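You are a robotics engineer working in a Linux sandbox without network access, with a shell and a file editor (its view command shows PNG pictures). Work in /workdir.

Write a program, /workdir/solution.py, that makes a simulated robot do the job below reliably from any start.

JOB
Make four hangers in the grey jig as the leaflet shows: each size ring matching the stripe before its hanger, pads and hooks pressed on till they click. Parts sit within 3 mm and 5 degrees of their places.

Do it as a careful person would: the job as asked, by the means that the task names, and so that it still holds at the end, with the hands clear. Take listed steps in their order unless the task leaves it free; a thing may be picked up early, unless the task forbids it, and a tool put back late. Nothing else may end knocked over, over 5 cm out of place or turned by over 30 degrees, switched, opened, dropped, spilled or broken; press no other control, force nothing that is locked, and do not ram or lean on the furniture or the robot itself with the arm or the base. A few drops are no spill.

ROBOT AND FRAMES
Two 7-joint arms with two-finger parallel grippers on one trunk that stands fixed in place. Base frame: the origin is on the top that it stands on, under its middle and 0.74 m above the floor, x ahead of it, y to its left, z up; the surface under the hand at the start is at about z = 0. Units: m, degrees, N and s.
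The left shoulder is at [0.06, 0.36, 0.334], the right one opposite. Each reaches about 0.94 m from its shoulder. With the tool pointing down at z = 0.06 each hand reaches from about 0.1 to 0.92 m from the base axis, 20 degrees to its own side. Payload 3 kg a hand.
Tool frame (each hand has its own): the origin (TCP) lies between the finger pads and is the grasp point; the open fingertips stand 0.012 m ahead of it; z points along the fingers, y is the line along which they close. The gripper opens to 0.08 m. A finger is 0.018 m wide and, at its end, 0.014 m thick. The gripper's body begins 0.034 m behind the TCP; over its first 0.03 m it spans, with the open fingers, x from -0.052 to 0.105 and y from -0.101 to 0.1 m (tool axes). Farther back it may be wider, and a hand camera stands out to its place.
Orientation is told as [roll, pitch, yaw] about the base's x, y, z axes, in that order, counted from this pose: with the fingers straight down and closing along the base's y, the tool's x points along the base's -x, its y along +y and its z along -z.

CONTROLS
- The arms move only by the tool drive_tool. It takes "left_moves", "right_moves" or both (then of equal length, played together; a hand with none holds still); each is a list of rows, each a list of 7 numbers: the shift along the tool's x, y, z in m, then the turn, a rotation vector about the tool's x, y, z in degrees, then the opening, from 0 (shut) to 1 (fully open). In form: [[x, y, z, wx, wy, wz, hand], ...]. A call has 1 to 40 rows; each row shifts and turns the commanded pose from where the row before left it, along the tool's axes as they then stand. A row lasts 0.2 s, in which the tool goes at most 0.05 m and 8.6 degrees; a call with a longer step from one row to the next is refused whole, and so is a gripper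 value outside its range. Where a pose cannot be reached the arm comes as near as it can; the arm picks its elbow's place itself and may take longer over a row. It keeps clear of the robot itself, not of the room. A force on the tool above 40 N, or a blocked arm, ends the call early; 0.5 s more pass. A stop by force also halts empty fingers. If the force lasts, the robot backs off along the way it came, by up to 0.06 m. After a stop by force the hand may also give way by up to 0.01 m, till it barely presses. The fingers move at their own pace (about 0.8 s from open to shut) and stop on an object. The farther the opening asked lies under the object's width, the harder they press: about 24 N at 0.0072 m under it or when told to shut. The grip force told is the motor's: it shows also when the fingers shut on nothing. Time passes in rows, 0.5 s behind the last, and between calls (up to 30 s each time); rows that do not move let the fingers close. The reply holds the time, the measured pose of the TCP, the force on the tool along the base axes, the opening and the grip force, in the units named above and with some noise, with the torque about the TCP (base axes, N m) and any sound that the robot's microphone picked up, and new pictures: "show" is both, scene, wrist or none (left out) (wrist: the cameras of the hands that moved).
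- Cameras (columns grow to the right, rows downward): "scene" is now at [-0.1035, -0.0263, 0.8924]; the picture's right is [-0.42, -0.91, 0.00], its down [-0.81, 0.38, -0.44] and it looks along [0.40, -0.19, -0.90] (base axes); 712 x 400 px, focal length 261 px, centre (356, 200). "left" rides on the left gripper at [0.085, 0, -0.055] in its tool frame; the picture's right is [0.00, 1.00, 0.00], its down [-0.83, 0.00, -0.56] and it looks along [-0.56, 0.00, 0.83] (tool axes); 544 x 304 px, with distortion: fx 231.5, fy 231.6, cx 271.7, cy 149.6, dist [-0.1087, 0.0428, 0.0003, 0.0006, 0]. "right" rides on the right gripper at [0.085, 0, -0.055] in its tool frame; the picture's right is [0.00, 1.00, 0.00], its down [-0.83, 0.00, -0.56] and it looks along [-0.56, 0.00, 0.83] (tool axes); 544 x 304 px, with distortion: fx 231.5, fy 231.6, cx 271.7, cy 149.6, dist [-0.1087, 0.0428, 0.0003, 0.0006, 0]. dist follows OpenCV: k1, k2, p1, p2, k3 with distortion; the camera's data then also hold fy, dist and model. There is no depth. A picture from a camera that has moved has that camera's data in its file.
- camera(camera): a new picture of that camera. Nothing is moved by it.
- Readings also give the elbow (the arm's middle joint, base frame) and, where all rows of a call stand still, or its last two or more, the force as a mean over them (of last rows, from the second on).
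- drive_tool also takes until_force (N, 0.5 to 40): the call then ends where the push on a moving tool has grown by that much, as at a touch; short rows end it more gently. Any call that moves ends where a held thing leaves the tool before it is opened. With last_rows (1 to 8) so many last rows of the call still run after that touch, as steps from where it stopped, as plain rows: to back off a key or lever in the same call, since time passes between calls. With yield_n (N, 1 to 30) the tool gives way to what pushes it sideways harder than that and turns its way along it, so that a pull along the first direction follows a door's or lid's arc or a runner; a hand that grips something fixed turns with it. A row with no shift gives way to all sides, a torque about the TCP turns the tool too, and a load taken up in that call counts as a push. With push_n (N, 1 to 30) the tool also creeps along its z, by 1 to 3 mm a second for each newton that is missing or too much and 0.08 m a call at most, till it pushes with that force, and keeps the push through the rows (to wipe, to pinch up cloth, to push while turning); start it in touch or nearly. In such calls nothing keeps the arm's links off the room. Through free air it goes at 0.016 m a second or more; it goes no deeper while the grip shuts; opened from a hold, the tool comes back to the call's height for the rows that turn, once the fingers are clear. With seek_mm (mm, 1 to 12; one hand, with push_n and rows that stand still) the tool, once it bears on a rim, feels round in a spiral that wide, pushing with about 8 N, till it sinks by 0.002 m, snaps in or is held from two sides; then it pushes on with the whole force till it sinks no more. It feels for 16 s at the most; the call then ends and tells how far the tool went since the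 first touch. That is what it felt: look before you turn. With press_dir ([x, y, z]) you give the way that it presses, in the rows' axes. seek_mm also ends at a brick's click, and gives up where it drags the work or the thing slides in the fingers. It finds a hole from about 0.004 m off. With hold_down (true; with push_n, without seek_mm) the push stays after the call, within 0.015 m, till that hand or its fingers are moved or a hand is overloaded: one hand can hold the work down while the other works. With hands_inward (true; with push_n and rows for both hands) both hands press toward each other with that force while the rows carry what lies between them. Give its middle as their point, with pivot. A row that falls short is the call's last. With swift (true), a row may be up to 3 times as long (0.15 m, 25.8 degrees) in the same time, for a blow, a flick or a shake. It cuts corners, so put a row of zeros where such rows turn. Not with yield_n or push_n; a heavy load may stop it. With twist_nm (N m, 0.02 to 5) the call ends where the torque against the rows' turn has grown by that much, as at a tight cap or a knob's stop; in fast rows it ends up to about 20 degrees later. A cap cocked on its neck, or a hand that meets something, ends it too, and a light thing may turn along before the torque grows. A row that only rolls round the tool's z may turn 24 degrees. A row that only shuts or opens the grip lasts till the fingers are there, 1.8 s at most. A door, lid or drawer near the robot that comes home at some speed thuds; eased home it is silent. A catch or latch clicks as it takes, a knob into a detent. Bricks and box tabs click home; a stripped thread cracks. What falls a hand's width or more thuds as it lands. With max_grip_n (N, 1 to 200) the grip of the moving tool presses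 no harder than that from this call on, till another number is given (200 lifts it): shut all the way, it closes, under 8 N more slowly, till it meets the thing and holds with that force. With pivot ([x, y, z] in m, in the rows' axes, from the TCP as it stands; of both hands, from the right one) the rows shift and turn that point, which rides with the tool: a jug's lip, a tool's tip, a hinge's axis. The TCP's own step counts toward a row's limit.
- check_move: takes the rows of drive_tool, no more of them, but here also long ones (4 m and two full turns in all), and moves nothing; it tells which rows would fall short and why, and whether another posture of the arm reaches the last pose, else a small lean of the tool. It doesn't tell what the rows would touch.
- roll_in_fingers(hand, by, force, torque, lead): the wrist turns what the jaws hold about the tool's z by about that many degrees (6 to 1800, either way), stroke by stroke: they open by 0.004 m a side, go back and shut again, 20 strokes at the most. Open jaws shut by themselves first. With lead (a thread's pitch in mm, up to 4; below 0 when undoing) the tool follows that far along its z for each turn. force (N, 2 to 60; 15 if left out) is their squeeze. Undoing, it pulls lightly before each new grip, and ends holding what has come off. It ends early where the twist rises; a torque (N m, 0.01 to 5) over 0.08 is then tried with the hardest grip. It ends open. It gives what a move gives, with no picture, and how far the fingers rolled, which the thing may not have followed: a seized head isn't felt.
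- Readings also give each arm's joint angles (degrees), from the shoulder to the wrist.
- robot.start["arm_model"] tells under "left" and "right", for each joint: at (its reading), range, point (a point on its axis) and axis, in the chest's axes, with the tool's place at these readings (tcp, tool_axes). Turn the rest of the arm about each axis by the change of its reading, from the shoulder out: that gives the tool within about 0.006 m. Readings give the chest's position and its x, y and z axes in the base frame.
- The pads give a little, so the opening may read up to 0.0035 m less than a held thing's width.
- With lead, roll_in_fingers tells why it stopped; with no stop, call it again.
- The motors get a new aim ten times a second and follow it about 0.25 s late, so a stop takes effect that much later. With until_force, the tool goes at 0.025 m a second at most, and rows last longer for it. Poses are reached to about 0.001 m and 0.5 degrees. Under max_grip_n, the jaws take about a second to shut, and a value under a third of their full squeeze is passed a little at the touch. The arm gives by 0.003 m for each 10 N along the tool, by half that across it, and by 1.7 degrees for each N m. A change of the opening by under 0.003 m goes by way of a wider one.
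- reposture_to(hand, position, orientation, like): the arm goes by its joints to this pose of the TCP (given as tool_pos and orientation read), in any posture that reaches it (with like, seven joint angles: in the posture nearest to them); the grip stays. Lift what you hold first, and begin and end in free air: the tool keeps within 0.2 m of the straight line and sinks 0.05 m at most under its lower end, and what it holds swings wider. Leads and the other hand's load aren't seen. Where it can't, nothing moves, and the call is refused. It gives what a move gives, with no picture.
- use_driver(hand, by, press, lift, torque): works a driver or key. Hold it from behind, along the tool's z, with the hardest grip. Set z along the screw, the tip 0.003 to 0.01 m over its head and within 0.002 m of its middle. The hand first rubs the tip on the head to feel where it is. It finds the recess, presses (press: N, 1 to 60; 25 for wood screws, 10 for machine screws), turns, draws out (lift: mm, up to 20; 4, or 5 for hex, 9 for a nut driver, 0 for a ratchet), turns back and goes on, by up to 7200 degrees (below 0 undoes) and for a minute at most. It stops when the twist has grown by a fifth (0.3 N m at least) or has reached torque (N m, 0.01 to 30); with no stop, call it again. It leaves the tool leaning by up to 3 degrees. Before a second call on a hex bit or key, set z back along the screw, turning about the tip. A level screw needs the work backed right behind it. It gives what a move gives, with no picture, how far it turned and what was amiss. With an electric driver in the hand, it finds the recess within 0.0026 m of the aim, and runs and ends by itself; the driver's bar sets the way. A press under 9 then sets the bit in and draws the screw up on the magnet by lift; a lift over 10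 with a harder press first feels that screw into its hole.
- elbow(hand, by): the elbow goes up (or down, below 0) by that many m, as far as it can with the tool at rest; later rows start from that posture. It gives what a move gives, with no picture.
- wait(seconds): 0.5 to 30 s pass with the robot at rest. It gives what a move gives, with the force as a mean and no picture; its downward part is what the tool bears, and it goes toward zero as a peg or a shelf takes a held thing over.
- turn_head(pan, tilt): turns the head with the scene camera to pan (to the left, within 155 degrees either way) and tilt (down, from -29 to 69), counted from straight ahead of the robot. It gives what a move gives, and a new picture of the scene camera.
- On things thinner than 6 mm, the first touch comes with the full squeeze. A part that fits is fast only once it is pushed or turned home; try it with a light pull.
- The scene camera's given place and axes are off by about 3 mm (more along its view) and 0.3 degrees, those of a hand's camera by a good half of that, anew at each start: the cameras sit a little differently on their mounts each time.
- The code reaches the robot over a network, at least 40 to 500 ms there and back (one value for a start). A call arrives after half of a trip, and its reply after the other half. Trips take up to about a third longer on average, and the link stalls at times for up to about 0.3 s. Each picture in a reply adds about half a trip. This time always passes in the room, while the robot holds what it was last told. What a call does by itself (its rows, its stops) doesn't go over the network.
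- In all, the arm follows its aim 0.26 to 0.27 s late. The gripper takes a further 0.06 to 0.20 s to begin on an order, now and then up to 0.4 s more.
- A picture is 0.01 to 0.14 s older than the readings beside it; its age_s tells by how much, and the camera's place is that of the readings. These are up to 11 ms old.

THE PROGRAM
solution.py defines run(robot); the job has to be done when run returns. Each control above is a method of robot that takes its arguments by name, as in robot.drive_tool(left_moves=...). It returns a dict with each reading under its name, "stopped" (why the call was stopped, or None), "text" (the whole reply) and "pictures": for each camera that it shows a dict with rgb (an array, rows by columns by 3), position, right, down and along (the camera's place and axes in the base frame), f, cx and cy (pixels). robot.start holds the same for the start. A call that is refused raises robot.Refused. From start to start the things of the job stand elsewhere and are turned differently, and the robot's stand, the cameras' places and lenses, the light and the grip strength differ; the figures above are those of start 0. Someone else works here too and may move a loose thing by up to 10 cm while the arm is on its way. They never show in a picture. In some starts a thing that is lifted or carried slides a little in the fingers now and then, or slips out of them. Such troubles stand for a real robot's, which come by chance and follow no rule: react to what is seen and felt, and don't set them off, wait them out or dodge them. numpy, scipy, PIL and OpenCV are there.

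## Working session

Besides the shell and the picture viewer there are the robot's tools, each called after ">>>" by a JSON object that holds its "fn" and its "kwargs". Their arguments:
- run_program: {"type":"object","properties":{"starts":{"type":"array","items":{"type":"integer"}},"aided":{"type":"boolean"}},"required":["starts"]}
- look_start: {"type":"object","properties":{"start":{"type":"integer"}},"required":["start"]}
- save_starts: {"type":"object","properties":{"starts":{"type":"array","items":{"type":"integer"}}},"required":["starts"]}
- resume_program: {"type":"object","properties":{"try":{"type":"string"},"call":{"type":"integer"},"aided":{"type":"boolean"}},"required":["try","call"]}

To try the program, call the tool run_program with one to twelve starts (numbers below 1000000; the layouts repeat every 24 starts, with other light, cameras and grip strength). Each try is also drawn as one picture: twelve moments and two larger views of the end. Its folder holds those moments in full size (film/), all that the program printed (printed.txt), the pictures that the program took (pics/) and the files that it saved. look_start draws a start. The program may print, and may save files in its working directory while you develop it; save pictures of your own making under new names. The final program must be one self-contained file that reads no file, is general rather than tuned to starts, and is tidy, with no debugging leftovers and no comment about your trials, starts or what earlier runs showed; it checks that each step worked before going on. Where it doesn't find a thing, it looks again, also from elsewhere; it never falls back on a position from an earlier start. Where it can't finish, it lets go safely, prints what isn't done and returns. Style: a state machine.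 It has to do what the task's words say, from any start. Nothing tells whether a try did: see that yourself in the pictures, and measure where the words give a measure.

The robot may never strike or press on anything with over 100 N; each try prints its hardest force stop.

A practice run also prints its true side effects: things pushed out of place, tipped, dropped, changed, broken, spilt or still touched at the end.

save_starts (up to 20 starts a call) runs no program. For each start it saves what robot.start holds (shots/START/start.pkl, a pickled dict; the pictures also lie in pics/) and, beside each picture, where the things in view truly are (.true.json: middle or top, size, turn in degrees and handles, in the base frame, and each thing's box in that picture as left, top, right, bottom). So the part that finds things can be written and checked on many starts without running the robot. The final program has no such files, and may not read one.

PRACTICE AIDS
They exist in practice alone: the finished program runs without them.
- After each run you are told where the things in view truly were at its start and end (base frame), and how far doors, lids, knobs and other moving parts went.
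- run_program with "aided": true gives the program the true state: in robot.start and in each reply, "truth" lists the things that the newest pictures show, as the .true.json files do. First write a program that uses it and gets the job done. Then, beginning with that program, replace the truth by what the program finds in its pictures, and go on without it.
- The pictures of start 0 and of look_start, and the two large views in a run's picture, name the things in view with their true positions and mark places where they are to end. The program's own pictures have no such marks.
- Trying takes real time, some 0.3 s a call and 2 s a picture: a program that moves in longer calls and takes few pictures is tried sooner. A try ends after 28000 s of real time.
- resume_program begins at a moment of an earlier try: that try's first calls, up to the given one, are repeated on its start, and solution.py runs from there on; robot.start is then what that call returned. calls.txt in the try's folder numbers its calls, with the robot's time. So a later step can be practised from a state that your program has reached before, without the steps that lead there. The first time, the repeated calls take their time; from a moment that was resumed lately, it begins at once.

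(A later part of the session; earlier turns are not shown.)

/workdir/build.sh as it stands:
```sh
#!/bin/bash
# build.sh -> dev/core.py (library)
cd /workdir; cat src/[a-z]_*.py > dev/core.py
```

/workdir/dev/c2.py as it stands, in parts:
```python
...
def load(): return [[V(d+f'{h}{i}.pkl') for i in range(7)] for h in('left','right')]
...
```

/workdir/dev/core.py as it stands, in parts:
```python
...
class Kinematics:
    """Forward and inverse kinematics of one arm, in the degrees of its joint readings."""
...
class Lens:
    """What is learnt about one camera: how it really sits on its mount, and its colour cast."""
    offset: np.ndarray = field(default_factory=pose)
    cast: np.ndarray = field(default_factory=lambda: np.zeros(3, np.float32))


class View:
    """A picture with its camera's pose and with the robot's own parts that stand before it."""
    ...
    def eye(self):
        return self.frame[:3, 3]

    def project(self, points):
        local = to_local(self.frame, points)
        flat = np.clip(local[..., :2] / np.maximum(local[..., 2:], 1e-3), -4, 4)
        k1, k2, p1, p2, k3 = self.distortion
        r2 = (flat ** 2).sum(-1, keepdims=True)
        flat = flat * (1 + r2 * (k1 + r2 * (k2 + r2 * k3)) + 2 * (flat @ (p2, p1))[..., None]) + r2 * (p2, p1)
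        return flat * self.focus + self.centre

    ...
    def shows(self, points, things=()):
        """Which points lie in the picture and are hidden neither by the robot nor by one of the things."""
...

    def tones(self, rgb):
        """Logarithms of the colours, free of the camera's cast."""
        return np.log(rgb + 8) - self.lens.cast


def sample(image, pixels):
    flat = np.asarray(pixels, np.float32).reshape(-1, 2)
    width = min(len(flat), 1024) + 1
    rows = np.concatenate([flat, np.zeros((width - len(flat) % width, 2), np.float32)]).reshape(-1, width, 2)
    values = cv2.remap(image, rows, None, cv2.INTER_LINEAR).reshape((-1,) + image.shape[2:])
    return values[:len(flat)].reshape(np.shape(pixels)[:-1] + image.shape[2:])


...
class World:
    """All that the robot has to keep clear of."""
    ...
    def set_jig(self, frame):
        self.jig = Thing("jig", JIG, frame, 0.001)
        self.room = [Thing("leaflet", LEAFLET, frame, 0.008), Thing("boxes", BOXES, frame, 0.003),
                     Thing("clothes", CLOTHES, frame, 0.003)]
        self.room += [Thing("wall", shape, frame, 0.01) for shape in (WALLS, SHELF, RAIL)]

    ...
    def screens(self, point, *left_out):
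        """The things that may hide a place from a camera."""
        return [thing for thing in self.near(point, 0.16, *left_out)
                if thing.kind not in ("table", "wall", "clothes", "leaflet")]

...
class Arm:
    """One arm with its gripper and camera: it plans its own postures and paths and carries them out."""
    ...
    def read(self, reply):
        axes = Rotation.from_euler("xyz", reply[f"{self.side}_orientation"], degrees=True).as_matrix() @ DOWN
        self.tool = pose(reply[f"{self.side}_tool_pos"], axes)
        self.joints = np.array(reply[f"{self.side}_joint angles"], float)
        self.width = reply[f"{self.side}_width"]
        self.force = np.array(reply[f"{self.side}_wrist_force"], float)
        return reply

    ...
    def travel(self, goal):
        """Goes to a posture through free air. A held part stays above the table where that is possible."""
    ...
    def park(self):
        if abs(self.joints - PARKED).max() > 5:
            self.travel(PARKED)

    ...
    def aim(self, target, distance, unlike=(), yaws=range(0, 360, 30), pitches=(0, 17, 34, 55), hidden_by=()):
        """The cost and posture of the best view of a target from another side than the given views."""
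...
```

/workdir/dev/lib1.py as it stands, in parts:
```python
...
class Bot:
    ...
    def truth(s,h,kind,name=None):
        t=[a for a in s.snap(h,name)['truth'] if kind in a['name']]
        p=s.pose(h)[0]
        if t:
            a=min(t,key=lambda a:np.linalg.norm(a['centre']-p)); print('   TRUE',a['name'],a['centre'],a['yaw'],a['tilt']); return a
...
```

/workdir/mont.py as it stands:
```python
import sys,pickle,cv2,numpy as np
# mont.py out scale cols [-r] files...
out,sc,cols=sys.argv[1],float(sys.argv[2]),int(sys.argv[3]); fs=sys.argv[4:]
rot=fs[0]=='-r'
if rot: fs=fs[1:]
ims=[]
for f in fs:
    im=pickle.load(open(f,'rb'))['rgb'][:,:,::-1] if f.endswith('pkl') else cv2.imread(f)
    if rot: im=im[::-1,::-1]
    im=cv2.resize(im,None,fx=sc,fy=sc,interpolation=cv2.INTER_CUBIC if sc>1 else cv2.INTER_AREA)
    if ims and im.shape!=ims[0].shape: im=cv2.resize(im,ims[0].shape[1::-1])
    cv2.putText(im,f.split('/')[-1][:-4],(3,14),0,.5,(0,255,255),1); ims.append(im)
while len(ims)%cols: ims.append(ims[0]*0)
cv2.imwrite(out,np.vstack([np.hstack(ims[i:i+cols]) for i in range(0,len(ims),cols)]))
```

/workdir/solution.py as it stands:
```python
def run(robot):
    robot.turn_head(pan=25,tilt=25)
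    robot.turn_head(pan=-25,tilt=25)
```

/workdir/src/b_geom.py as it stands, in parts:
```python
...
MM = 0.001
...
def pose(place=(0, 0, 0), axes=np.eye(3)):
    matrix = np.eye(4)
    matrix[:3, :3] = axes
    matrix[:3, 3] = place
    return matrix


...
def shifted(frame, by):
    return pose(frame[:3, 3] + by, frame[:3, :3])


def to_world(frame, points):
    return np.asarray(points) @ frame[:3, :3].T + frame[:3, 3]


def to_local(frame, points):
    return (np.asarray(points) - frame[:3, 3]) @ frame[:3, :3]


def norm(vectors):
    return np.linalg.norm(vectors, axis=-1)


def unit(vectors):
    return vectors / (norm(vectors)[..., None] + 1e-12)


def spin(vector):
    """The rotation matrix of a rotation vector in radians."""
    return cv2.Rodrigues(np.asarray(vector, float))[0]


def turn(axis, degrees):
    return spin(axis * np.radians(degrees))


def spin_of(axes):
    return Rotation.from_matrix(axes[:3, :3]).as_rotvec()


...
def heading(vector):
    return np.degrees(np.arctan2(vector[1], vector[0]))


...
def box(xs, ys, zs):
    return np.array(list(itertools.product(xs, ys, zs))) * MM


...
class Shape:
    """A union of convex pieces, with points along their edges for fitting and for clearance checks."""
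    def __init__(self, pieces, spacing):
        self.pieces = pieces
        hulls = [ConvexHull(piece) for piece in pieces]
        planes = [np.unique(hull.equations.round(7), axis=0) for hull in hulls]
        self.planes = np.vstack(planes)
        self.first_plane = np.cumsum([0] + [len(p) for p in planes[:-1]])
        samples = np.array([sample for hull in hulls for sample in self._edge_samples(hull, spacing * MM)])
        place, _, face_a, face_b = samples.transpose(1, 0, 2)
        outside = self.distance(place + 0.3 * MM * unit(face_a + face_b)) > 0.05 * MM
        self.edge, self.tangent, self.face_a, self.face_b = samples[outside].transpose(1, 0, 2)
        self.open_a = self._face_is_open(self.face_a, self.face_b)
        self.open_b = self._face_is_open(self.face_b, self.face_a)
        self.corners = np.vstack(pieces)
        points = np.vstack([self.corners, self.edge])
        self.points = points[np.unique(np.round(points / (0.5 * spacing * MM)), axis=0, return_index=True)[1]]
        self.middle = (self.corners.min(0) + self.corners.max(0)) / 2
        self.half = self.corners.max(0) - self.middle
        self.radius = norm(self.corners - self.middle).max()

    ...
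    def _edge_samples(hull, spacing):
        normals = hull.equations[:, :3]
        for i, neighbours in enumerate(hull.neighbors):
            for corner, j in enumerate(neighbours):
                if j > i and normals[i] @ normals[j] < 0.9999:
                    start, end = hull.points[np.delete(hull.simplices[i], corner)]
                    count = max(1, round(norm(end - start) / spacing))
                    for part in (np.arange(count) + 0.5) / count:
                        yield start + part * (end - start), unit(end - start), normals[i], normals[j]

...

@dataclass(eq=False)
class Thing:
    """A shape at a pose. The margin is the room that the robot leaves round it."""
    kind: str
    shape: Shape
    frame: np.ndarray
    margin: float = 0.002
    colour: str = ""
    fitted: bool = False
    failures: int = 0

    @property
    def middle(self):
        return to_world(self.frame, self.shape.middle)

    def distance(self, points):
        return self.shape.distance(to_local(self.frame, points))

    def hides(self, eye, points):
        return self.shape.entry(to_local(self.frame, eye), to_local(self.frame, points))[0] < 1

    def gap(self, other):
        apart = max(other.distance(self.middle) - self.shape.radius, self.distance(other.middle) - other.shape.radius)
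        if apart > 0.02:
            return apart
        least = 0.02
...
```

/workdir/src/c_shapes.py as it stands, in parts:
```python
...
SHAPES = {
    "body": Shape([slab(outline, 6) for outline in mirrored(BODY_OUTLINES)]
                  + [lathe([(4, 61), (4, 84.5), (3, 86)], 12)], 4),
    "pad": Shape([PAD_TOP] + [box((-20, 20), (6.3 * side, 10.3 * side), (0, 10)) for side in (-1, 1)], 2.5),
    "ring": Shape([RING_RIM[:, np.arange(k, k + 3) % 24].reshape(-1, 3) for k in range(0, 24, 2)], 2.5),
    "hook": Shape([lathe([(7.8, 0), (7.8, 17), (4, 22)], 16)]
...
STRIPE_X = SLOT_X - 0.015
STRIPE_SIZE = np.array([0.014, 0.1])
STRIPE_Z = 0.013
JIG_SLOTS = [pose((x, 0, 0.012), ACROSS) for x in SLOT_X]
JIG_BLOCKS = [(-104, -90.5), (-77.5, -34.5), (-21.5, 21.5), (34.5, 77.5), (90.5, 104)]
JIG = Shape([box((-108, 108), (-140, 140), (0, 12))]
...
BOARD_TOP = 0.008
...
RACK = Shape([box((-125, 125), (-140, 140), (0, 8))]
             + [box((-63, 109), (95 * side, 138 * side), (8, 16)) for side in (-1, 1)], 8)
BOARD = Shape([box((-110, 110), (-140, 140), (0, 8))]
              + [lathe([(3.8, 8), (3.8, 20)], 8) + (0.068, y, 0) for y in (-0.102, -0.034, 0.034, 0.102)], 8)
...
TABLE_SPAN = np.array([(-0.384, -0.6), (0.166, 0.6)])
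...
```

View /workdir/v/a.png

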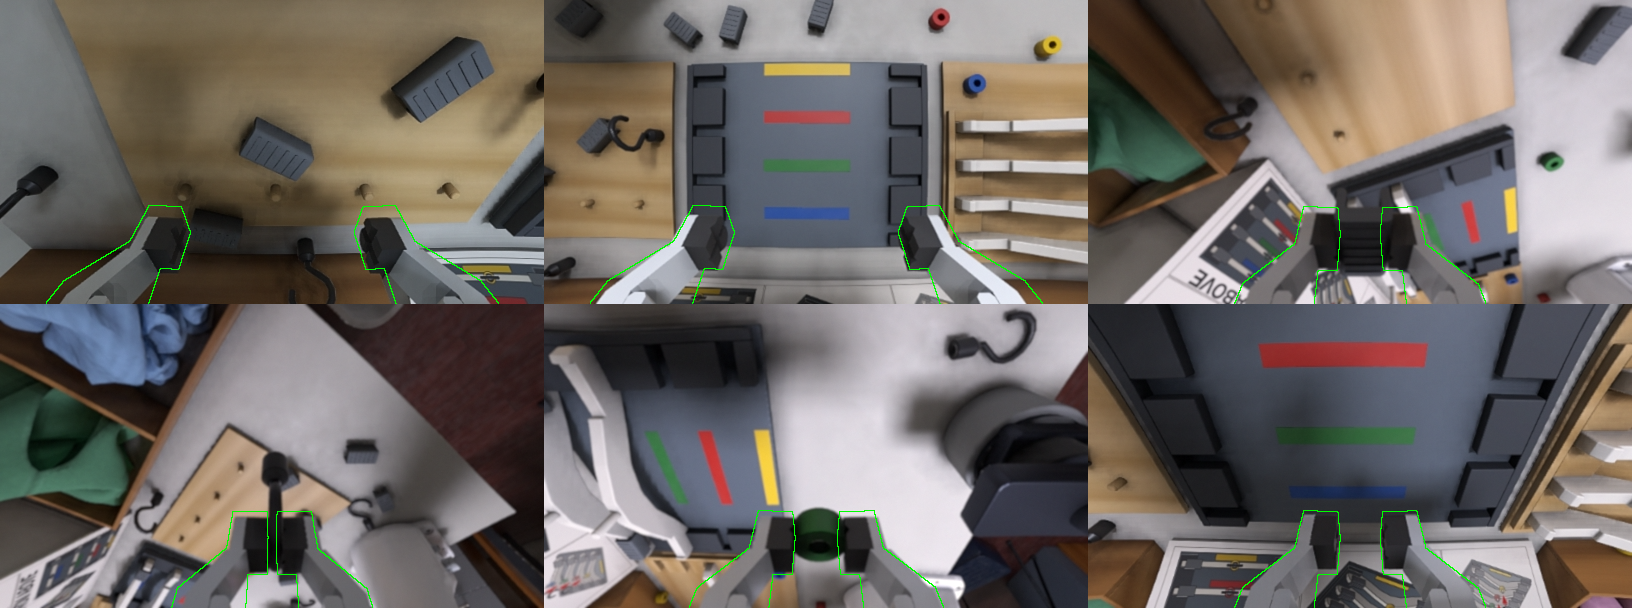

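```bash
cd /workdir && cat > src/g_fit.py <<'E'
# ------------------------------------------------------------------------------------ fitting shapes to pictures

@dataclass
class Edges:
    """Points on a thing's visible edges: in its own frame, and in a picture with their outward normals."""
    points: np.ndarray
    pixels: np.ndarray
    normals: np.ndarray
    lengths: np.ndarray
    outer: np.ndarray


def visible_edges(view, thing, screens=(), creases=True):
    shape = thing.shape
    to_eye = unit(to_local(thing.frame, view.eye) - shape.edge)
    front_a, front_b = (shape.face_a * to_eye).sum(1) > 0, (shape.face_b * to_eye).sum(1) > 0
    outer = front_a != front_b
    sharp = ((shape.face_a * shape.face_b).sum(1) < 0.72) & shape.open_a & shape.open_b
    chosen = np.flatnonzero(outer | (front_a & sharp & creases))
    places = to_world(thing.frame, shape.edge[chosen])
    outward = unit(shape.face_a + shape.face_b)[chosen] @ thing.frame[:3, :3].T
    pixels = view.project(places)
    along = view.project(places + MM * shape.tangent[chosen] @ thing.frame[:3, :3].T) - pixels
    normals = unit(along[:, ::-1] * (1, -1))
    normals *= np.where(((view.project(places + MM * outward) - pixels) * normals).sum(1) < 0, -1, 1)[:, None]
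    shown = view.shows(places + 0.3 * MM * outward, [thing, *screens])
    lengths = norm(along) * shape.length[chosen] / MM
    return Edges(shape.edge[chosen][shown], pixels[shown], normals[shown], lengths[shown], outer[chosen][shown])


def find_edges(view, edges, reach):
    """For each edge point, how far out along its normal the picture's edge lies (px) and how clear that is (0 to 1)."""
    offsets = np.arange(-reach - 1, reach + 1.1, 0.5)
    lines = edges.pixels[:, None] + offsets[:, None] * edges.normals[:, None]
    sideways = edges.normals[:, None, ::-1] * (1, -1)
    left, middle, right = (sample(view.smooth, lines + side * sideways) for side in (-1, 0, 1))
    profile = (left + middle + right) / 3
    step = norm(profile[:, 2:] - profile[:, :-2]) + 1e-6
    slant = norm(right - left)[:, 1:-1] / 2 / step
    contrast = step / (norm(profile[:, 1:-1]) + 40)
    clear = contrast ** 2 / (contrast ** 2 + 0.03 ** 2) / (1 + (slant / 0.45) ** 4)
    before, here, after = step[:, :-2], step[:, 1:-1], step[:, 2:]
    peaks = np.where((here >= before) & (here > after), clear[:, 1:-1], 0)
    merit = peaks * contrast[:, 1:-1] ** 0.3 * np.exp(-(offsets[2:-2] / reach) ** 2)
    best = (np.arange(len(merit)), merit.argmax(1))
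    between = (after - before)[best] / np.maximum(2 * (2 * here - before - after)[best], 1e-6)
    return offsets[2:-2][best[1]] + 0.5 * np.clip(between, -0.5, 0.5), peaks[best]


def fit(thing, views, screens=(), reaches=(6, 4, 3, 2, 1.5), shift_mm=10, turn_deg=20, creases=True):
    """Moves a thing till its edges lie on the pictures'. Reaches are in mm; shift and turn say how far it may be off."""
    start, start_middle = thing.frame, thing.middle
    stiffness = 1 / np.r_[np.ones(3) * shift_mm * MM, np.radians(np.ones(3) * turn_deg)] ** 2
    for reach_mm in reaches:
        slopes, errors, weights, scales = [np.zeros((0, 6))], [], [], []
        for view in views:
            edges = visible_edges(view, thing, screens, creases)
            if len(edges.points) > 3:
                reach = np.clip(round(reach_mm * MM * view.focus[0] / norm(thing.middle - view.eye)), 2, 14)
                offsets, clear = find_edges(view, edges, reach)
                places = to_world(thing.frame, edges.points)
                moved = view.project(places[:, None] + 1e-4 * np.eye(3)) - edges.pixels[:, None]
                slope = np.einsum("nij,nj->ni", moved, edges.normals) / 1e-4
                slopes.append(np.hstack([slope, np.cross(places - thing.middle, slope)]))
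                errors.extend(offsets)
                weights.extend(clear * edges.lengths * np.where(edges.outer, 0.3, 0.15))
                scales.extend([reach / 3] * len(offsets))
        slopes = np.vstack(slopes)
        drift = np.r_[thing.middle - start_middle, spin_of(thing.frame[:3, :3] @ start[:3, :3].T)]
        change = np.zeros(6)
        for width in (4, 2, 1, 1):
            misfit = (errors - slopes @ change) / np.multiply(scales, width)
            weighted = slopes.T * (weights / (1 + misfit ** 2) ** 2)
            change = np.linalg.solve(weighted @ slopes + np.diag(stiffness), weighted @ errors - stiffness * drift)
        thing.frame = pose(thing.middle + change[:3], spin(change[3:])) @ shifted(thing.frame, -thing.middle)


def edge_support(thing, views, screens=(), creases=False):
    """The share of a thing's visible edges that the pictures bear out."""
    found, total = 0.0, 10.0
    for view in views:
        edges = visible_edges(view, thing, screens, creases)
        if len(edges.points):
            offsets, clear = find_edges(view, edges, 2)
            found += edges.lengths @ (clear * np.exp(-(offsets / 1.2) ** 2))
            total += edges.lengths.sum()
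    return found / total


E
python - <<'E'
s=open('/workdir/src/b_geom.py').read()
s=s.replace("""        self.edge, self.tangent, self.face_a, self.face_b = samples[outside].transpose(1, 0, 2)
""","""        self.edge, stretch, self.face_a, self.face_b = samples[outside].transpose(1, 0, 2)
        self.tangent, self.length = unit(stretch), norm(stretch)
""").replace("yield start + part * (end - start), unit(end - start), normals[i], normals[j]","yield start + part * (end - start), (end - start) / count, normals[i], normals[j]")
open('/workdir/src/b_geom.py','w').write(s)
s=open('/workdir/src/c_shapes.py').read()
s=s.replace("""STRIPE_SIZE = np.array([0.014, 0.1])
STRIPE_Z = 0.013
""","""STRIPE_Z = 0.013
STRIPES = Shape([box((-7, 7), (-50, 50), (-0.1, 0)) + (x, 0, STRIPE_Z) for x in STRIPE_X], 5)
""")
open('/workdir/src/c_shapes.py','w').write(s)
s=open('/workdir/src/e_view.py').read()
s=s.replace('''how it really sits on its mount, and its colour cast."""''','''how it really sits on its mount, its colour cast and how vivid it is."""''')
s=s.replace('''np.zeros(3, np.float32))
''','''np.zeros(2, np.float32))
    vividness: float = 1.0
''')
a=s.index('    def tones'); b=s.index('def sample')
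s=s[:a]+'''    @property
    def chroma(self):
        """Two colour coordinates for each pixel (toward red, toward yellow) that do not depend on the shading."""
        return (np.log(self.smooth + 8) @ OPPONENTS - self.lens.cast) / self.lens.vividness


'''+s[b:]
s=s.replace("@dataclass\nclass Lens",'''OPPONENTS = np.array([(1, 0), (-0.5, 0.866), (-0.5, -0.866)], np.float32)
HUES = {"yellow": 50, "red": 0, "green": 132, "blue": -143}


@dataclass
class Lens''')
s+='''def tinted(chroma, hue, least, spread=16):
    """How surely (0 to 1) a chroma has a hue and is at least that strong."""
    off = (np.degrees(np.arctan2(chroma[..., 1], chroma[..., 0])) - hue + 180) % 360 - 180
    return ramp(norm(chroma), 0.7 * least, 1.3 * least) * ramp(abs(off), 1.4 * spread, 0.6 * spread)


def ramp(values, none, full):
    return np.clip((values - none) / (full - none), 0, 1).astype(np.float32)


'''
open('/workdir/src/e_view.py','w').write(s)
E
cat > src/h_station.py <<'E'
# ------------------------------------------------------------------------------------------- finding the station

CELL = 0.003
ON_THE_LEVEL = {"shift_mm": (10, 10, 0.01), "turn_deg": (0.001, 0.001, 5)}


def ground_grid(low, high, height):
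    xs, ys = np.arange(low[0], high[0], CELL), np.arange(low[1], high[1], CELL)
    return np.stack(np.meshgrid(xs, ys, height, indexing="ij"), axis=-1)[:, :, 0]


def mean_on(grid, views, images):
    """The mean of the pictures' values on a grid of points."""
    total, count = 0, 1e-3
    for view, image in zip(views, images):
        pixels = view.project(grid)
        free = sample(view.free, pixels).astype(np.float32)
        total, count = total + free * sample(image, pixels), count + free
    return total / count


def rectangle_mean(image, size, yaw, offset=0.0):
    """For each cell of a ground grid, the mean over a turned rectangle that lies offset along its own x."""
    half = int((norm(size) / 2 + abs(offset)) / CELL) + 1
    cells = (np.indices((2 * half + 1,) * 2).transpose(1, 2, 0) - half) * CELL
    kernel = (abs(cells @ turn(Z, yaw)[:2, :2] - (offset, 0)) <= np.divide(size, 2)).all(-1)
    return cv2.filter2D(image, -1, (kernel / kernel.sum()).astype(np.float32), borderType=cv2.BORDER_CONSTANT)


def find_jig(views):
    """The jig's frame and its stripes' colours from near to far, or None."""
    grid = ground_grid((0.1, -0.6), (0.65, 0.6), STRIPE_Z)
    tints = [mean_on(grid, views, [tinted(view.chroma, hue, 0.22, 25) for view in views]) for hue in HUES.values()]
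    best, found = 0.5, None
    for yaw in range(-15, 16, 3):
        stripes = np.array([[rectangle_mean(tint, (0.012, 0.1), yaw, x) - rectangle_mean(tint, (0.05, 0.1), yaw, x)
                             for tint in tints] for x in STRIPE_X]) / 0.7
        score = stripes.max(1).mean(0)
        i, j = np.unravel_index(score.argmax(), score.shape)
        colours = [list(HUES)[k] for k in stripes[:, :, i, j].argmax(1)]
        if score[i, j] > best and len(set(colours)) == 4:
            best, found = score[i, j], (pose(grid[i, j] * (1, 1, 0), turn(Z, yaw)), colours)
    return found


def calibrate(frame, views):
    """Fits the jig's frame and the hand cameras' places on their mounts to the stripes. Returns the frame."""
    lenses = list({id(view.lens): view.lens for view in views}.values())
    stripes = Thing("stripes", STRIPES, frame)
    fit(stripes, views, creases=False, **ON_THE_LEVEL)
    frame = stripes.frame
    spreads = np.r_[0.01, 0.01, 0.05, np.tile(np.repeat([0.002, 0.004], 3), len(lenses))]

    def misfit(unknowns, matches):
        values = unknowns * spreads
        stripes.frame = frame @ pose((values[0], values[1], 0), spin(Z * values[2]))
        for lens, offset in zip(lenses, values[3:].reshape(-1, 6)):
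            lens.offset = pose(offset[:3], spin(offset[3:]))
        return np.concatenate([0.3 * unknowns] + [
            clear * (((view.project(to_world(stripes.frame, edges.points)) - edges.pixels) * edges.normals).sum(1) - out)
            for view, edges, (out, clear) in matches])

    solution = np.zeros(len(spreads))
    for reach in (5, 4, 3, 2):
        seen = [(view, visible_edges(view, stripes, creases=False)) for view in views]
        found = [(view, edges, find_edges(view, edges, reach)) for view, edges in seen if len(edges.points)]
        solution = least_squares(misfit, solution, args=(found,), loss="soft_l1", f_scale=0.3).x
        misfit(solution, found)
    return stripes.frame if edge_support(stripes, views) > 0.6 else None


def balance_colours(frame, views):
    """Sets a camera's cast by the grey table before the jig, and its vividness by the stripes."""
    def median_chroma(local):
        points = to_world(frame, local.reshape(-1, 3))
        return np.median(np.vstack([sample(view.chroma, view.project(points))[view.shows(points)] for view in views]), 0)

    lens = views[0].lens
    lens.cast = lens.cast + lens.vividness * median_chroma(ground_grid((-0.19, -0.2), (-0.13, 0.2), 0))
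    lens.vividness *= float(np.mean([norm(median_chroma(ground_grid((x - 0.003, -0.04), (x + 0.004, 0.04), STRIPE_Z)))
                                     for x in STRIPE_X]))


def find_boards(jig, views):
    """The bodies' rack, left of the jig, and the board of the hooks and pads, right of it."""
    local = ground_grid(*TABLE_SPAN, BOARD_TOP)
    wood = mean_on(to_world(jig, local), views, [tinted(view.chroma, 38, 0.3, 20) for view in views])
    boards = []
    for kind, shape, side in (("rack", RACK, 1), ("board", BOARD, -1)):
        yaws = np.arange(-15, 16, 3)
        scores = np.array([rectangle_mean(wood * (side * local[..., 1] > 0), 2 * shape.half[:2], yaw) for yaw in yaws])
        k, i, j = np.unravel_index(scores.argmax(), scores.shape)
        plate = Thing(kind, Shape(shape.pieces[:1], 8), jig @ pose(local[i, j] * (1, 1, 0), turn(Z, yaws[k])))
        fit(plate, views, reaches=(10, 8, 6, 4, 3), creases=False, **ON_THE_LEVEL)
        if scores[k, i, j] > 0.3:
            boards.append(Thing(kind, shape, plate.frame, 0.001))
    return boards


E
cat > dev/rec.py <<'E'


import pickle, time as _time
class Rec:
    """dev only: records pictures with readings"""
    def __init__(s,robot):
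        s._r=robot; s.start=robot.start; s.Refused=robot.Refused; s.n=0; s.last=robot.start; s.t0=_time.time(); s.c0=_time.process_time()
        if 'arm_model' not in s.start:
            s.start=dict(robot.wait(seconds=.5)); s.start['pictures']={}
            rng=[[-164,164],[-99,99],[-164,164],[6,174],[-164,164],[-33,179],[-209,119]]
            s.start['arm_model']={h:{'point':[[.06,y,0]],'range':rng} for h,y in(('left',.36),('right',-.36))}
        s.log=open('log.txt','w')
    def __getattr__(s,name):
        f=getattr(s._r,name)
        def call(**k):
            s.n+=1
            try: r=f(**k)
            except s.Refused as e:
                print(s.n,name,'REFUSED',e,file=s.log,flush=True); raise
            if 'left_width' in r: s.last={a:b for a,b in r.items() if a not in('pictures','truth','text')}
            for c,p in (r.get('pictures') or {}).items():
                d={a:b for a,b in p.items() if a!='rgb'}; d['png']=cv2.imencode('.png',np.asarray(p['rgb']))[1]; d['truth']=r.get('truth'); d['read']=s.last; d['cam']=c
                pickle.dump(d,open(f'p{s.n:04d}.pkl','wb'))
            h=k.get('hand') or k.get('camera') or ('left' if 'left_moves' in k else 'right')
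            ex={a:b for a,b in r.items() if not a.startswith(('left_','right_','chest','head ','time','text','stopped','pictures','truth','stops','every')) and 'allow' not in a}
            o={a:b for a,b in k.items() if a not in('left_moves','right_moves','hand','position','orientation','like','camera')}
            print(s.n,name[:5],h[0],o or '',*[r.get(a,'') for a in('time_s',h+'_tool_pos',h+'_orientation',h+'_wrist_force',h+'_width')],(r.get('stopped') or '')[:110],ex or '',file=s.log,flush=True)
            s.reply=r
            return r
        return call
    def note(s,*a): print('#',*a,file=s.log,flush=True)
E
cat > dev/collect.py <<'E'
def run(robot):
    robot=Rec(robot); rng=np.random.default_rng(int(robot.start['pictures']['scene']['rgb'].sum()))
    kin={h:Kinematics(h,robot.start) for h in('left','right')}
    world=World([k.shoulder for k in kin.values()]); arms=[Arm(robot,h,kin[h],world) for h in kin]
    arms[0].other,arms[1].other=arms[::-1]
    frame,colours=find_jig([View(robot.start['pictures']['scene'],Lens())]); world.set_jig(frame)
    world.room.append(Thing('wall',Shape([box((-384,166),(-600,600),(0,100))],500),frame))
    tags={}; truth={}
    def look(a,tag):
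        v=a.look(); tags[robot.n]=tag
        for t in robot.reply['truth']: truth[(t['name'],)+tuple(np.round(t['centre'],2))]=t
        return v
    for a in arms: a.park()
    for a,side in zip(arms,(1,-1)):
        for yaw,pitch,dist in((-90,10,.2),(-170,10,.2),(-10,10,.2)):
            c,q=a.aim(to_world(frame,(0,0,.013)),dist,yaws=[side*yaw+d for d in(0,-20,20)],pitches=(pitch,25,34))
            if q is None: print('no calib',a.side,yaw); continue
            a.travel(q); look(a,'calib')
        for x,y in((-.13,.1),(.09,.1),(.09,.3),(.09,.5),(-.13,.5),(-.13,.3)):
            for dx in(0,.04,.08):
                c,q=a.aim(to_world(frame,(x+dx,side*y,0)),.3,yaws=(0,-30*side,30*side),pitches=(34,45) if x<0 else (34,))
                if q is not None: break
            if q is None: print('no survey',a.side,x,y); continue
            a.travel(q); look(a,'survey')
        a.park()
    world.room.pop()
    for t in truth.values():
        kind=next((k for k in SHAPES if t['name'].endswith(k)),None)
        if kind and not any(norm(p.middle-t['centre'])<.005 for p in world.parts):
            R=turn(Z,t['yaw']); world.parts.append(Thing(kind,SHAPES[kind],pose(t['centre']-R@SHAPES[kind].middle,R))); world.parts[-1].tilt=t['tilt']
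    for a in arms[::-1]:
        ps=[p for p in world.parts if (p.kind in('ring','body'))==(a.side=='left') and (p.tilt>3 or p.middle[0]>.46 or p.middle[0]<.13 or rng.random()<.2)]
        for p in sorted(ps,key=lambda p:p.middle[1]):
            vs=[]
            for k in range(2):
                for d in(.15,.19,.23):
                    c,q=a.aim(p.middle,d+.05*(p.kind=='body'),vs,hidden_by=world.screens(p.middle,p))
                    if c<8: break
                if q is None: print('no view',p.kind,p.middle); continue
                try: a.travel(q)
                except Trouble as e: print(e); continue
                vs.append(look(a,tuple(p.middle)))
        a.park()
    pickle.dump((tags,list(truth.values()),frame),open('tags.pkl','wb'))
    robot.turn_head(pan=0,tilt=0)
    print('real',round(_time.time()-robot.t0),'cpu',round(_time.process_time()-robot.c0))
E
./build.sh; cat dev/core.py dev/rec.py dev/collect.py > solution.py; cd dev; cat > t2.py <<'E'
from core import *
import pickle,time
for s in range(24):
    st=pickle.load(open(f'../shots/{s}/start.pkl','rb')); t=time.time(); f=find_jig([View(st['pictures']['scene'],Lens())])
    print(s,f and (f[0][:2,3].round(3).tolist(),round(heading(f[0][:,0])),''.join(c[0] for c in f[1])),round(time.time()-t,1),end='; ')
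E
python t2.py
```

```text
0 ([0.34, -0.162], 0, 'yrgb') 1.3; 1 ([0.337, 0.147], 0, 'yrgb') 1.2; 2 ([0.34, -0.165], 0, 'yrgb') 1.2; 3 ([0.34, -0.15], 0, 'yrgb') 1.2; 4 ([0.334, -0.162], 0, 'yrgb') 1.3; 5 ([0.34, 0.042], 0, 'yrgb') 1.3; 6 ([0.331, -0.06], 0, 'yrgb') 1.4; 7 ([0.334, 0.141], 0, 'yrgb') 1.4; 8 ([0.34, -0.057], 0, 'yrgb') 1.4; 9 ([0.34, 0.048], 0, 'yrgb') 1.4; 10 ([0.334, -0.057], 0, 'yrgb') 1.4; 11 ([0.34, 0.045], 0, 'yrgb') 1.4; 12 ([0.331, 0.039], 0, 'yrgb') 1.3; 13 ([0.331, 0.141], 0, 'yrgb') 1.4; 14 ([0.334, 0.042], 0, 'yrgb') 1.4; 15 ([0.328, 0.144], 0, 'yrgb') 1.3; 16 ([0.337, -0.057], 0, 'yrgb') 1.3; 17 ([0.331, 0.147], 0, 'yrgb') 1.4; 18 ([0.337, 0.144], 0, 'yrgb') 1.4; 19 ([0.34, -0.159], 0, 'yrgb') 1.4; 20 ([0.337, 0.138], 0, 'yrgb') 1.4; 21 ([0.334, 0.144], 0, 'yrgb') 1.4; 22 ([0.334, 0.045], 0, 'yrgb') 1.4; 23 ([0.337, -0.057], 0, 'yrgb') 1.4; 
```

>>> {"fn": "run_program", "kwargs": {"starts": [0,8], "aided": true}}

```text
start 0: the program crashed; ended at 6 s after 2 calls; force stops 1, the hardest at 40 N; side effects: none; picture: runs/010_start0/film.png
truly, at the start (base frame, m): white hanger body middle [0.302, 0.145, 0.051], turned -90.0 degrees; yellow size ring middle [0.199, 0.141, 0.006], turned -90.0 degrees; white hanger body middle [0.346, 0.145, 0.051], turned -90.0 degrees; red size ring middle [0.167, 0.002, 0.006], turned 124.0 degrees; white hanger body middle [0.39, 0.145, 0.051], turned -90.0 degrees; green size ring middle [0.211, 0.271, 0.01], turned 31.0 degrees; white hanger body middle [0.434, 0.145, 0.051], turned -90.0 degrees; blue size ring middle [0.25, 0.04, 0.014], turned 93.0 degrees; grey shoulder pad middle [0.178, -0.25, 0.009], turned -15.0 degrees; black swivel hook middle [0.312, -0.342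, 0.043], turned 19.0 degrees; grey shoulder pad middle [0.284, -0.695, 0.009], turned 0.0 degrees; grey shoulder pad middle [0.164, -0.144, 0.009], turned -17.0 degrees; black swivel hook middle [0.39, -0.68, 0.035], turned -46.0 degrees; grey shoulder pad middle [0.356, -0.498, 0.017], turned 60.0 degrees; grey shoulder pad middle [0.182, -0.312, 0.009], turned 52.0 degrees; grey shoulder pad middle [0.312, -0.413, 0.017], turned -44.0 degrees
truly, at the end (base frame, m): white hanger body middle [0.302, 0.145, 0.051], turned -90.0 degrees; yellow size ring middle [0.199, 0.141, 0.006], turned -90.0 degrees; white hanger body middle [0.346, 0.145, 0.051], turned -90.0 degrees; red size ring middle [0.167, 0.002, 0.006], turned 124.0 degrees; white hanger body middle [0.39, 0.145, 0.051], turned -90.0 degrees; green size ring middle [0.211, 0.271, 0.01], turned 31.0 degrees; white hanger body middle [0.434, 0.145, 0.051], turned -90.0 degrees; blue size ring middle [0.25, 0.04, 0.014], turned 93.0 degrees; grey shoulder pad middle [0.178, -0.25, 0.009], turned -15.0 degrees; black swivel hook middle [0.312, -0.342, 0.043], turned 19.0 degrees; grey shoulder pad middle [0.284, -0.695, 0.009], turned 0.0 degrees; grey shoulder pad middle [0.164, -0.144, 0.009], turned -17.0 degrees; black swivel hook middle [0.39, -0.68, 0.035], turned -46.0 degrees; grey shoulder pad middle [0.356, -0.498, 0.017], turned 60.0 degrees; grey shoulder pad middle [0.182, -0.312, 0.009], turned 52.0 degrees; grey shoulder pad middle [0.312, -0.413, 0.017], turned -44.0 degrees
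Traceback (most recent call last):
  File "solution.py", line 998, in run
    for a in arms: a.park()
                   ~~~~~~^^
  File "solution.py", line 896, in park
    self.travel(PARKED)
    ~~~~~~~~~~~^^^^^^^^
  File "solution.py", line 871, in travel
    self.swing(posture)
    ~~~~~~~~~~^^^^^^^^^
  File "solution.py", line 889, in swing
    raise Trouble(reply["stopped"])
<run_path>.Trouble: stopped (left hand): the force on the tool passed its limit at 40 N (the readings are from after the stop); the commanded pose is now the measured one

start 8: the program crashed; ended at 4 s after 1 calls; force stops 1, the hardest at 40 N; side effects: none; picture: runs/010_start8/film.png
truly, at the start (base frame, m): white hanger body middle [0.304, 0.244, 0.051], turned -90.0 degrees; yellow size ring middle [0.253, 0.343, 0.014], turned 127.0 degrees; white hanger body middle [0.348, 0.245, 0.051], turned -90.0 degrees; red size ring middle [0.265, 0.423, 0.006], turned 124.0 degrees; white hanger body middle [0.392, 0.245, 0.051], turned -90.0 degrees; green size ring middle [0.185, -0.067, 0.006], turned -59.0 degrees; white hanger body middle [0.436, 0.245, 0.051], turned -90.0 degrees; blue size ring middle [0.175, 0.059, 0.006], turned 8.0 degrees; grey shoulder pad middle [0.363, -0.432, 0.017], turned 16.0 degrees; grey shoulder pad middle [0.472, -0.526, 0.009], turned -20.0 degrees; black swivel hook middle [0.465, -0.373, 0.033], turned -30.0 degrees; grey shoulder pad middle [0.276, -0.246, 0.017], turned -49.0 degrees; grey shoulder pad middle [0.135, -0.116, 0.009], turned 66.0 degrees; black swivel hook middle [0.366, -0.551, 0.016], turned 160.0 degrees; grey shoulder pad middle [0.243, -0.49, 0.017], turned -112.0 degrees; black swivel hook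 middle [0.471, -0.296, 0.035], turned -127.0 degrees
truly, at the end (base frame, m): white hanger body middle [0.304, 0.244, 0.051], turned -90.0 degrees; yellow size ring middle [0.253, 0.343, 0.014], turned 127.0 degrees; white hanger body middle [0.348, 0.245, 0.051], turned -90.0 degrees; white hanger body middle [0.392, 0.245, 0.051], turned -90.0 degrees; green size ring middle [0.185, -0.067, 0.006], turned -59.0 degrees; white hanger body middle [0.436, 0.245, 0.051], turned -90.0 degrees; blue size ring middle [0.175, 0.059, 0.006], turned 8.0 degrees; grey shoulder pad middle [0.363, -0.432, 0.017], turned 16.0 degrees; grey shoulder pad middle [0.472, -0.526, 0.009], turned -20.0 degrees; black swivel hook middle [0.465, -0.373, 0.033], turned -30.0 degrees; grey shoulder pad middle [0.276, -0.246, 0.017], turned -49.0 degrees; grey shoulder pad middle [0.135, -0.116, 0.009], turned 66.0 degrees; black swivel hook middle [0.366, -0.551, 0.016], turned 160.0 degrees; grey shoulder pad middle [0.243, -0.49, 0.017], turned -112.0 degrees; black swivel hook middle [0.471, -0.296, 0.035], turned -127.0 degrees; grey shoulder pad middle [0.111, -0.167, 0.009], turned -172.0 degrees
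Traceback (most recent call last):
  File "solution.py", line 998, in run
    for a in arms: a.park()
                   ~~~~~~^^
  File "solution.py", line 896, in park
    self.travel(PARKED)
    ~~~~~~~~~~~^^^^^^^^
  File "solution.py", line 871, in travel
    self.swing(posture)
    ~~~~~~~~~~^^^^^^^^^
  File "solution.py", line 889, in swing
    raise Trouble(reply["stopped"])
<run_path>.Trouble: stopped (left hand): the force on the tool passed its limit at 40 N (the readings are from after the stop); the commanded pose is now the measured one
```

```bash
cd /workdir; head -30 runs/010_start0/log.txt | cut -c1-170; grep -c REFUSED runs/010*/log.txt; python mont.py v/a.png .6 5 $(ls runs/010_start0/pics/*{left,right}.png | sort | tail -n +3 | head -30)
```

```text
1 repos l  4.5 [0.3176, 0.2719, 0.325] [0.3, 0.0, 2.3] [0.4, -0.3, -1.4] 0.0801  
2 repos l  6.3 [0.3524, 0.4536, 0.3303] [-0.7, 0.3, 2.5] [-0.2, -1.0, 0.5] 0.0801 stopped (left hand): the force on the tool passed its limit at 40 N (the readings are fr
runs/010_start0/log.txt:0
runs/010_start8/log.txt:0Traceback (most recent call last):
  File "/workdir/mont.py", line 4, in <module>
    rot=fs[0]=='-r'
        ~~^^^
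IndexError: list index out of range
```

View /workdir/v/a.png

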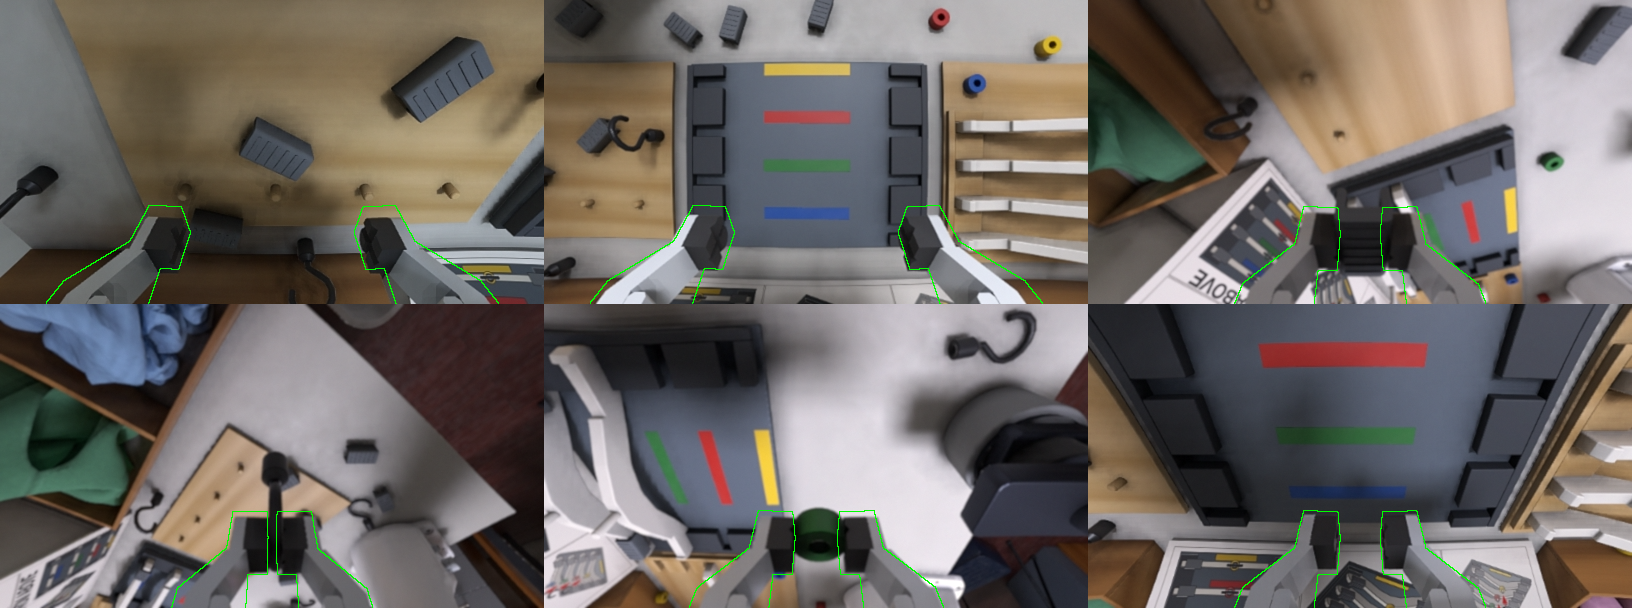

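```bash
cd /workdir && cat runs/010_start*/log.txt; ls runs/010_start0/film
```

```text
1 repos l  4.5 [0.3176, 0.2719, 0.325] [0.3, 0.0, 2.3] [0.4, -0.3, -1.4] 0.0801  
2 repos l  6.3 [0.3524, 0.4536, 0.3303] [-0.7, 0.3, 2.5] [-0.2, -1.0, 0.5] 0.0801 stopped (left hand): the force on the tool passed its limit at 40 N (the readings are from after the stop); th 
1 repos l  3.6 [0.4452, 0.5072, 0.3398] [0.0, 0.1, 2.6] [-0.3, -0.1, -0.3] 0.08 stopped (left hand): the force on the tool passed its limit at 40 N (the readings are from after the stop); th 
00_0s.png
01_0s.png
02_0s.png
03_6s.png
04_6s.png
05_6s.png
06_6s.png
07_6s.png
08_6s.png
09_6s.png
10_6s.png
11_6s.png
```

View /workdir/runs/010_start0/film.png

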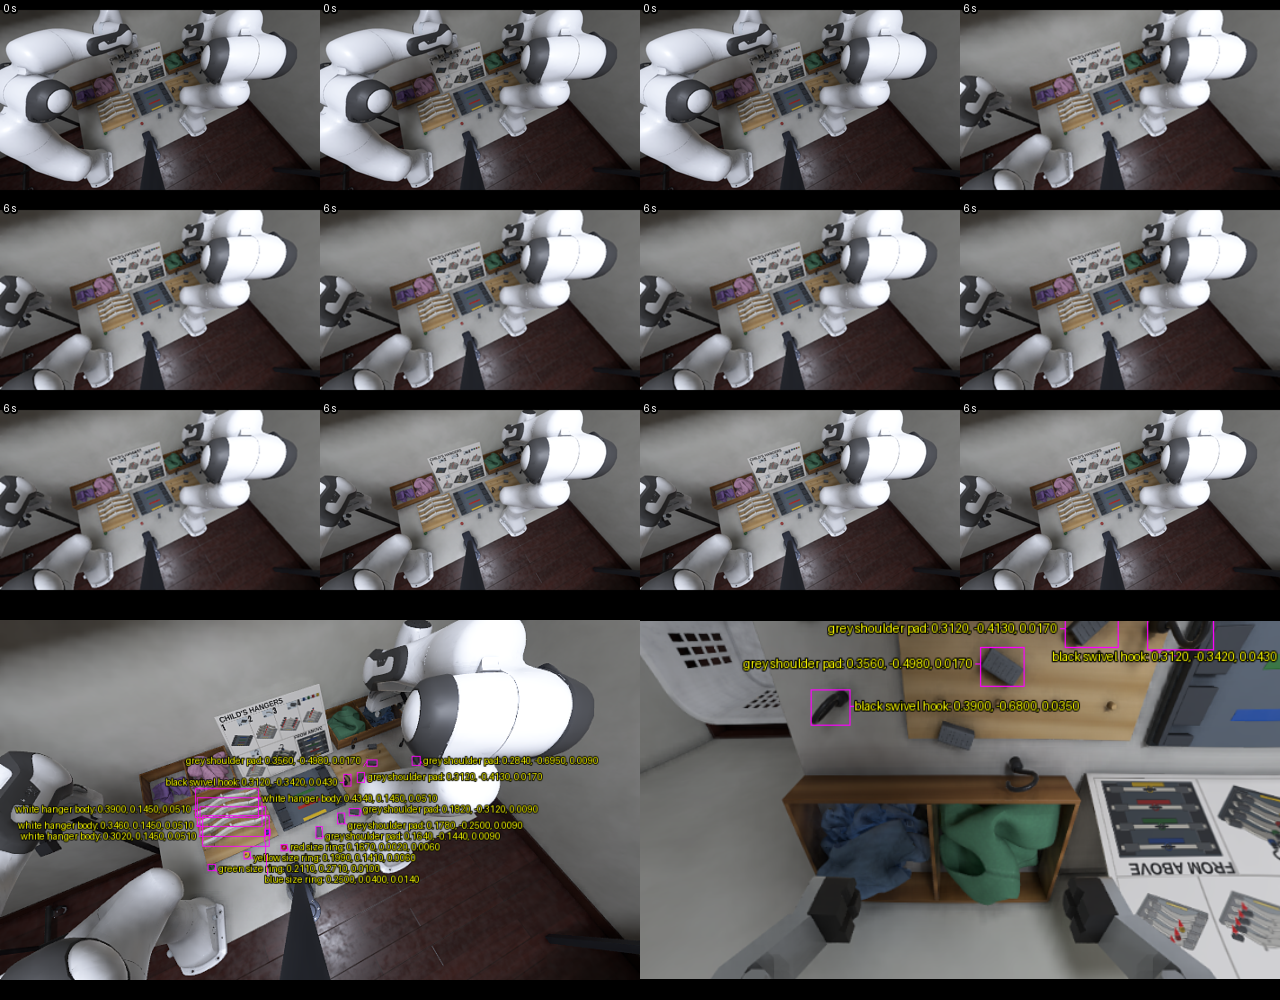

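```bash
cd /workdir && python mont.py v/a.png 1 2 runs/009_start{0,1}/pics/001_scene.png runs/009_start{0,1}/pics/000_scene.png
```

```text
(no output)
```

View /workdir/v/a.png

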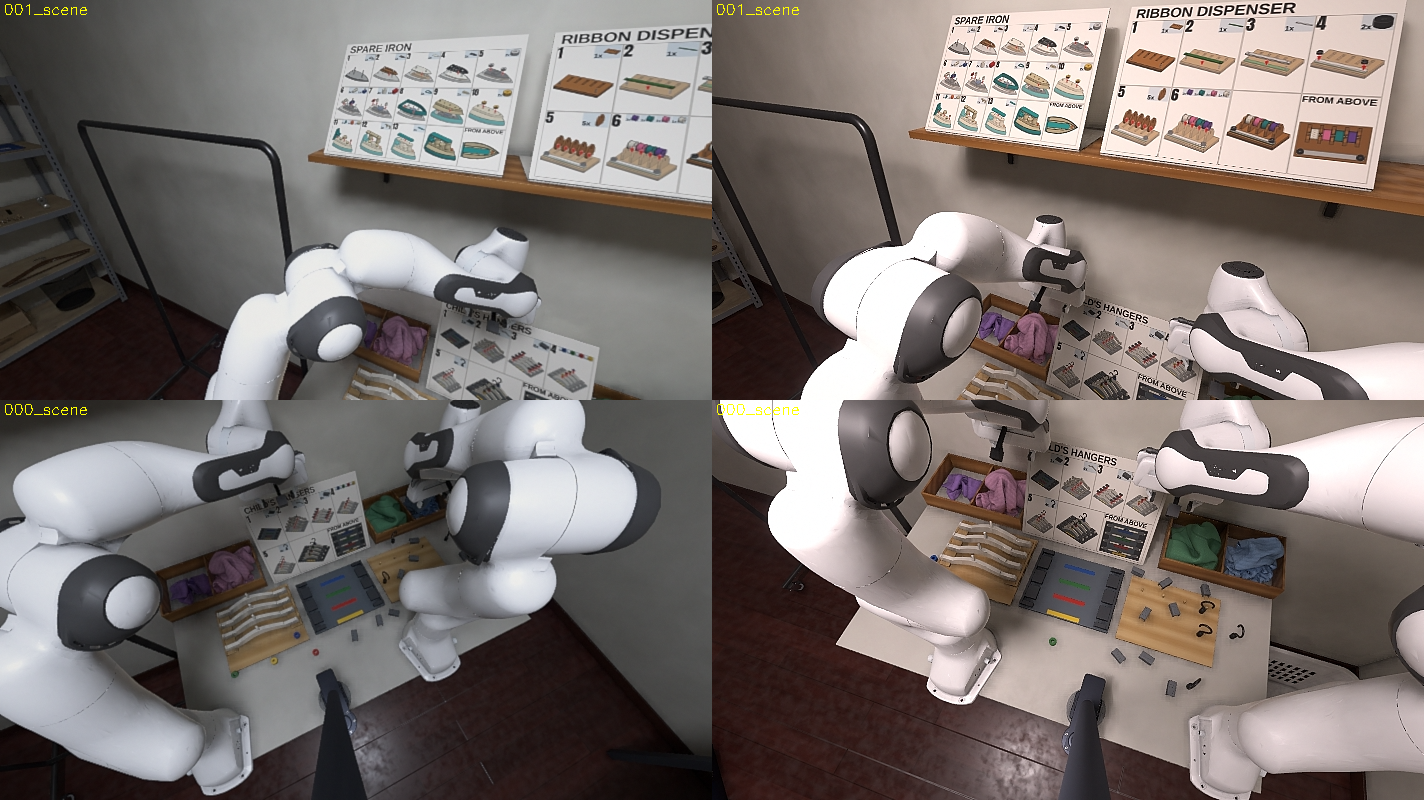

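```bash
cd /workdir/dev && cat > c8.py <<'E'
from core import *
import json
np.set_printoptions(precision=3,suppress=True,linewidth=160)
def ray(s,u,v):
    d=json.load(open(f'../runs/009_start{s}/pics/001_scene.json'))
    return np.array(d['position'])-(0.334,[-.16,.14][s],0),unit(np.array(d['along'])+np.array(d['right'])*(u-d['cx'])/d['f']+np.array(d['down'])*(v-d['cy'])/d['f'])
for n,a,b in(('rail',(269,148),(150,122)),('shelf',(308,157),(197,133)),('bracket',(386,184),(298,165))):
    R=[ray(0,*a),ray(1,*b)]; A=[np.eye(3)-np.outer(r,r) for p,r in R]
    x=np.linalg.solve(sum(A),sum(m@p for m,(p,r) in zip(A,R))); print(n,x,norm(A[0]@(x-R[0][0])))
p,r=ray(0,186,366); print('far foot',p+r*(-.68-p[2])/r[2])
E
python c8.py
```

```text
rail [0.056 0.643 0.798] 0.0017657316935392276
shelf [0.129 0.586 0.764] 0.0009326337053444924
bracket [0.337 0.441 0.638] 0.00010788529438997285
far foot [ 0.081  1.597 -0.68 ]
```

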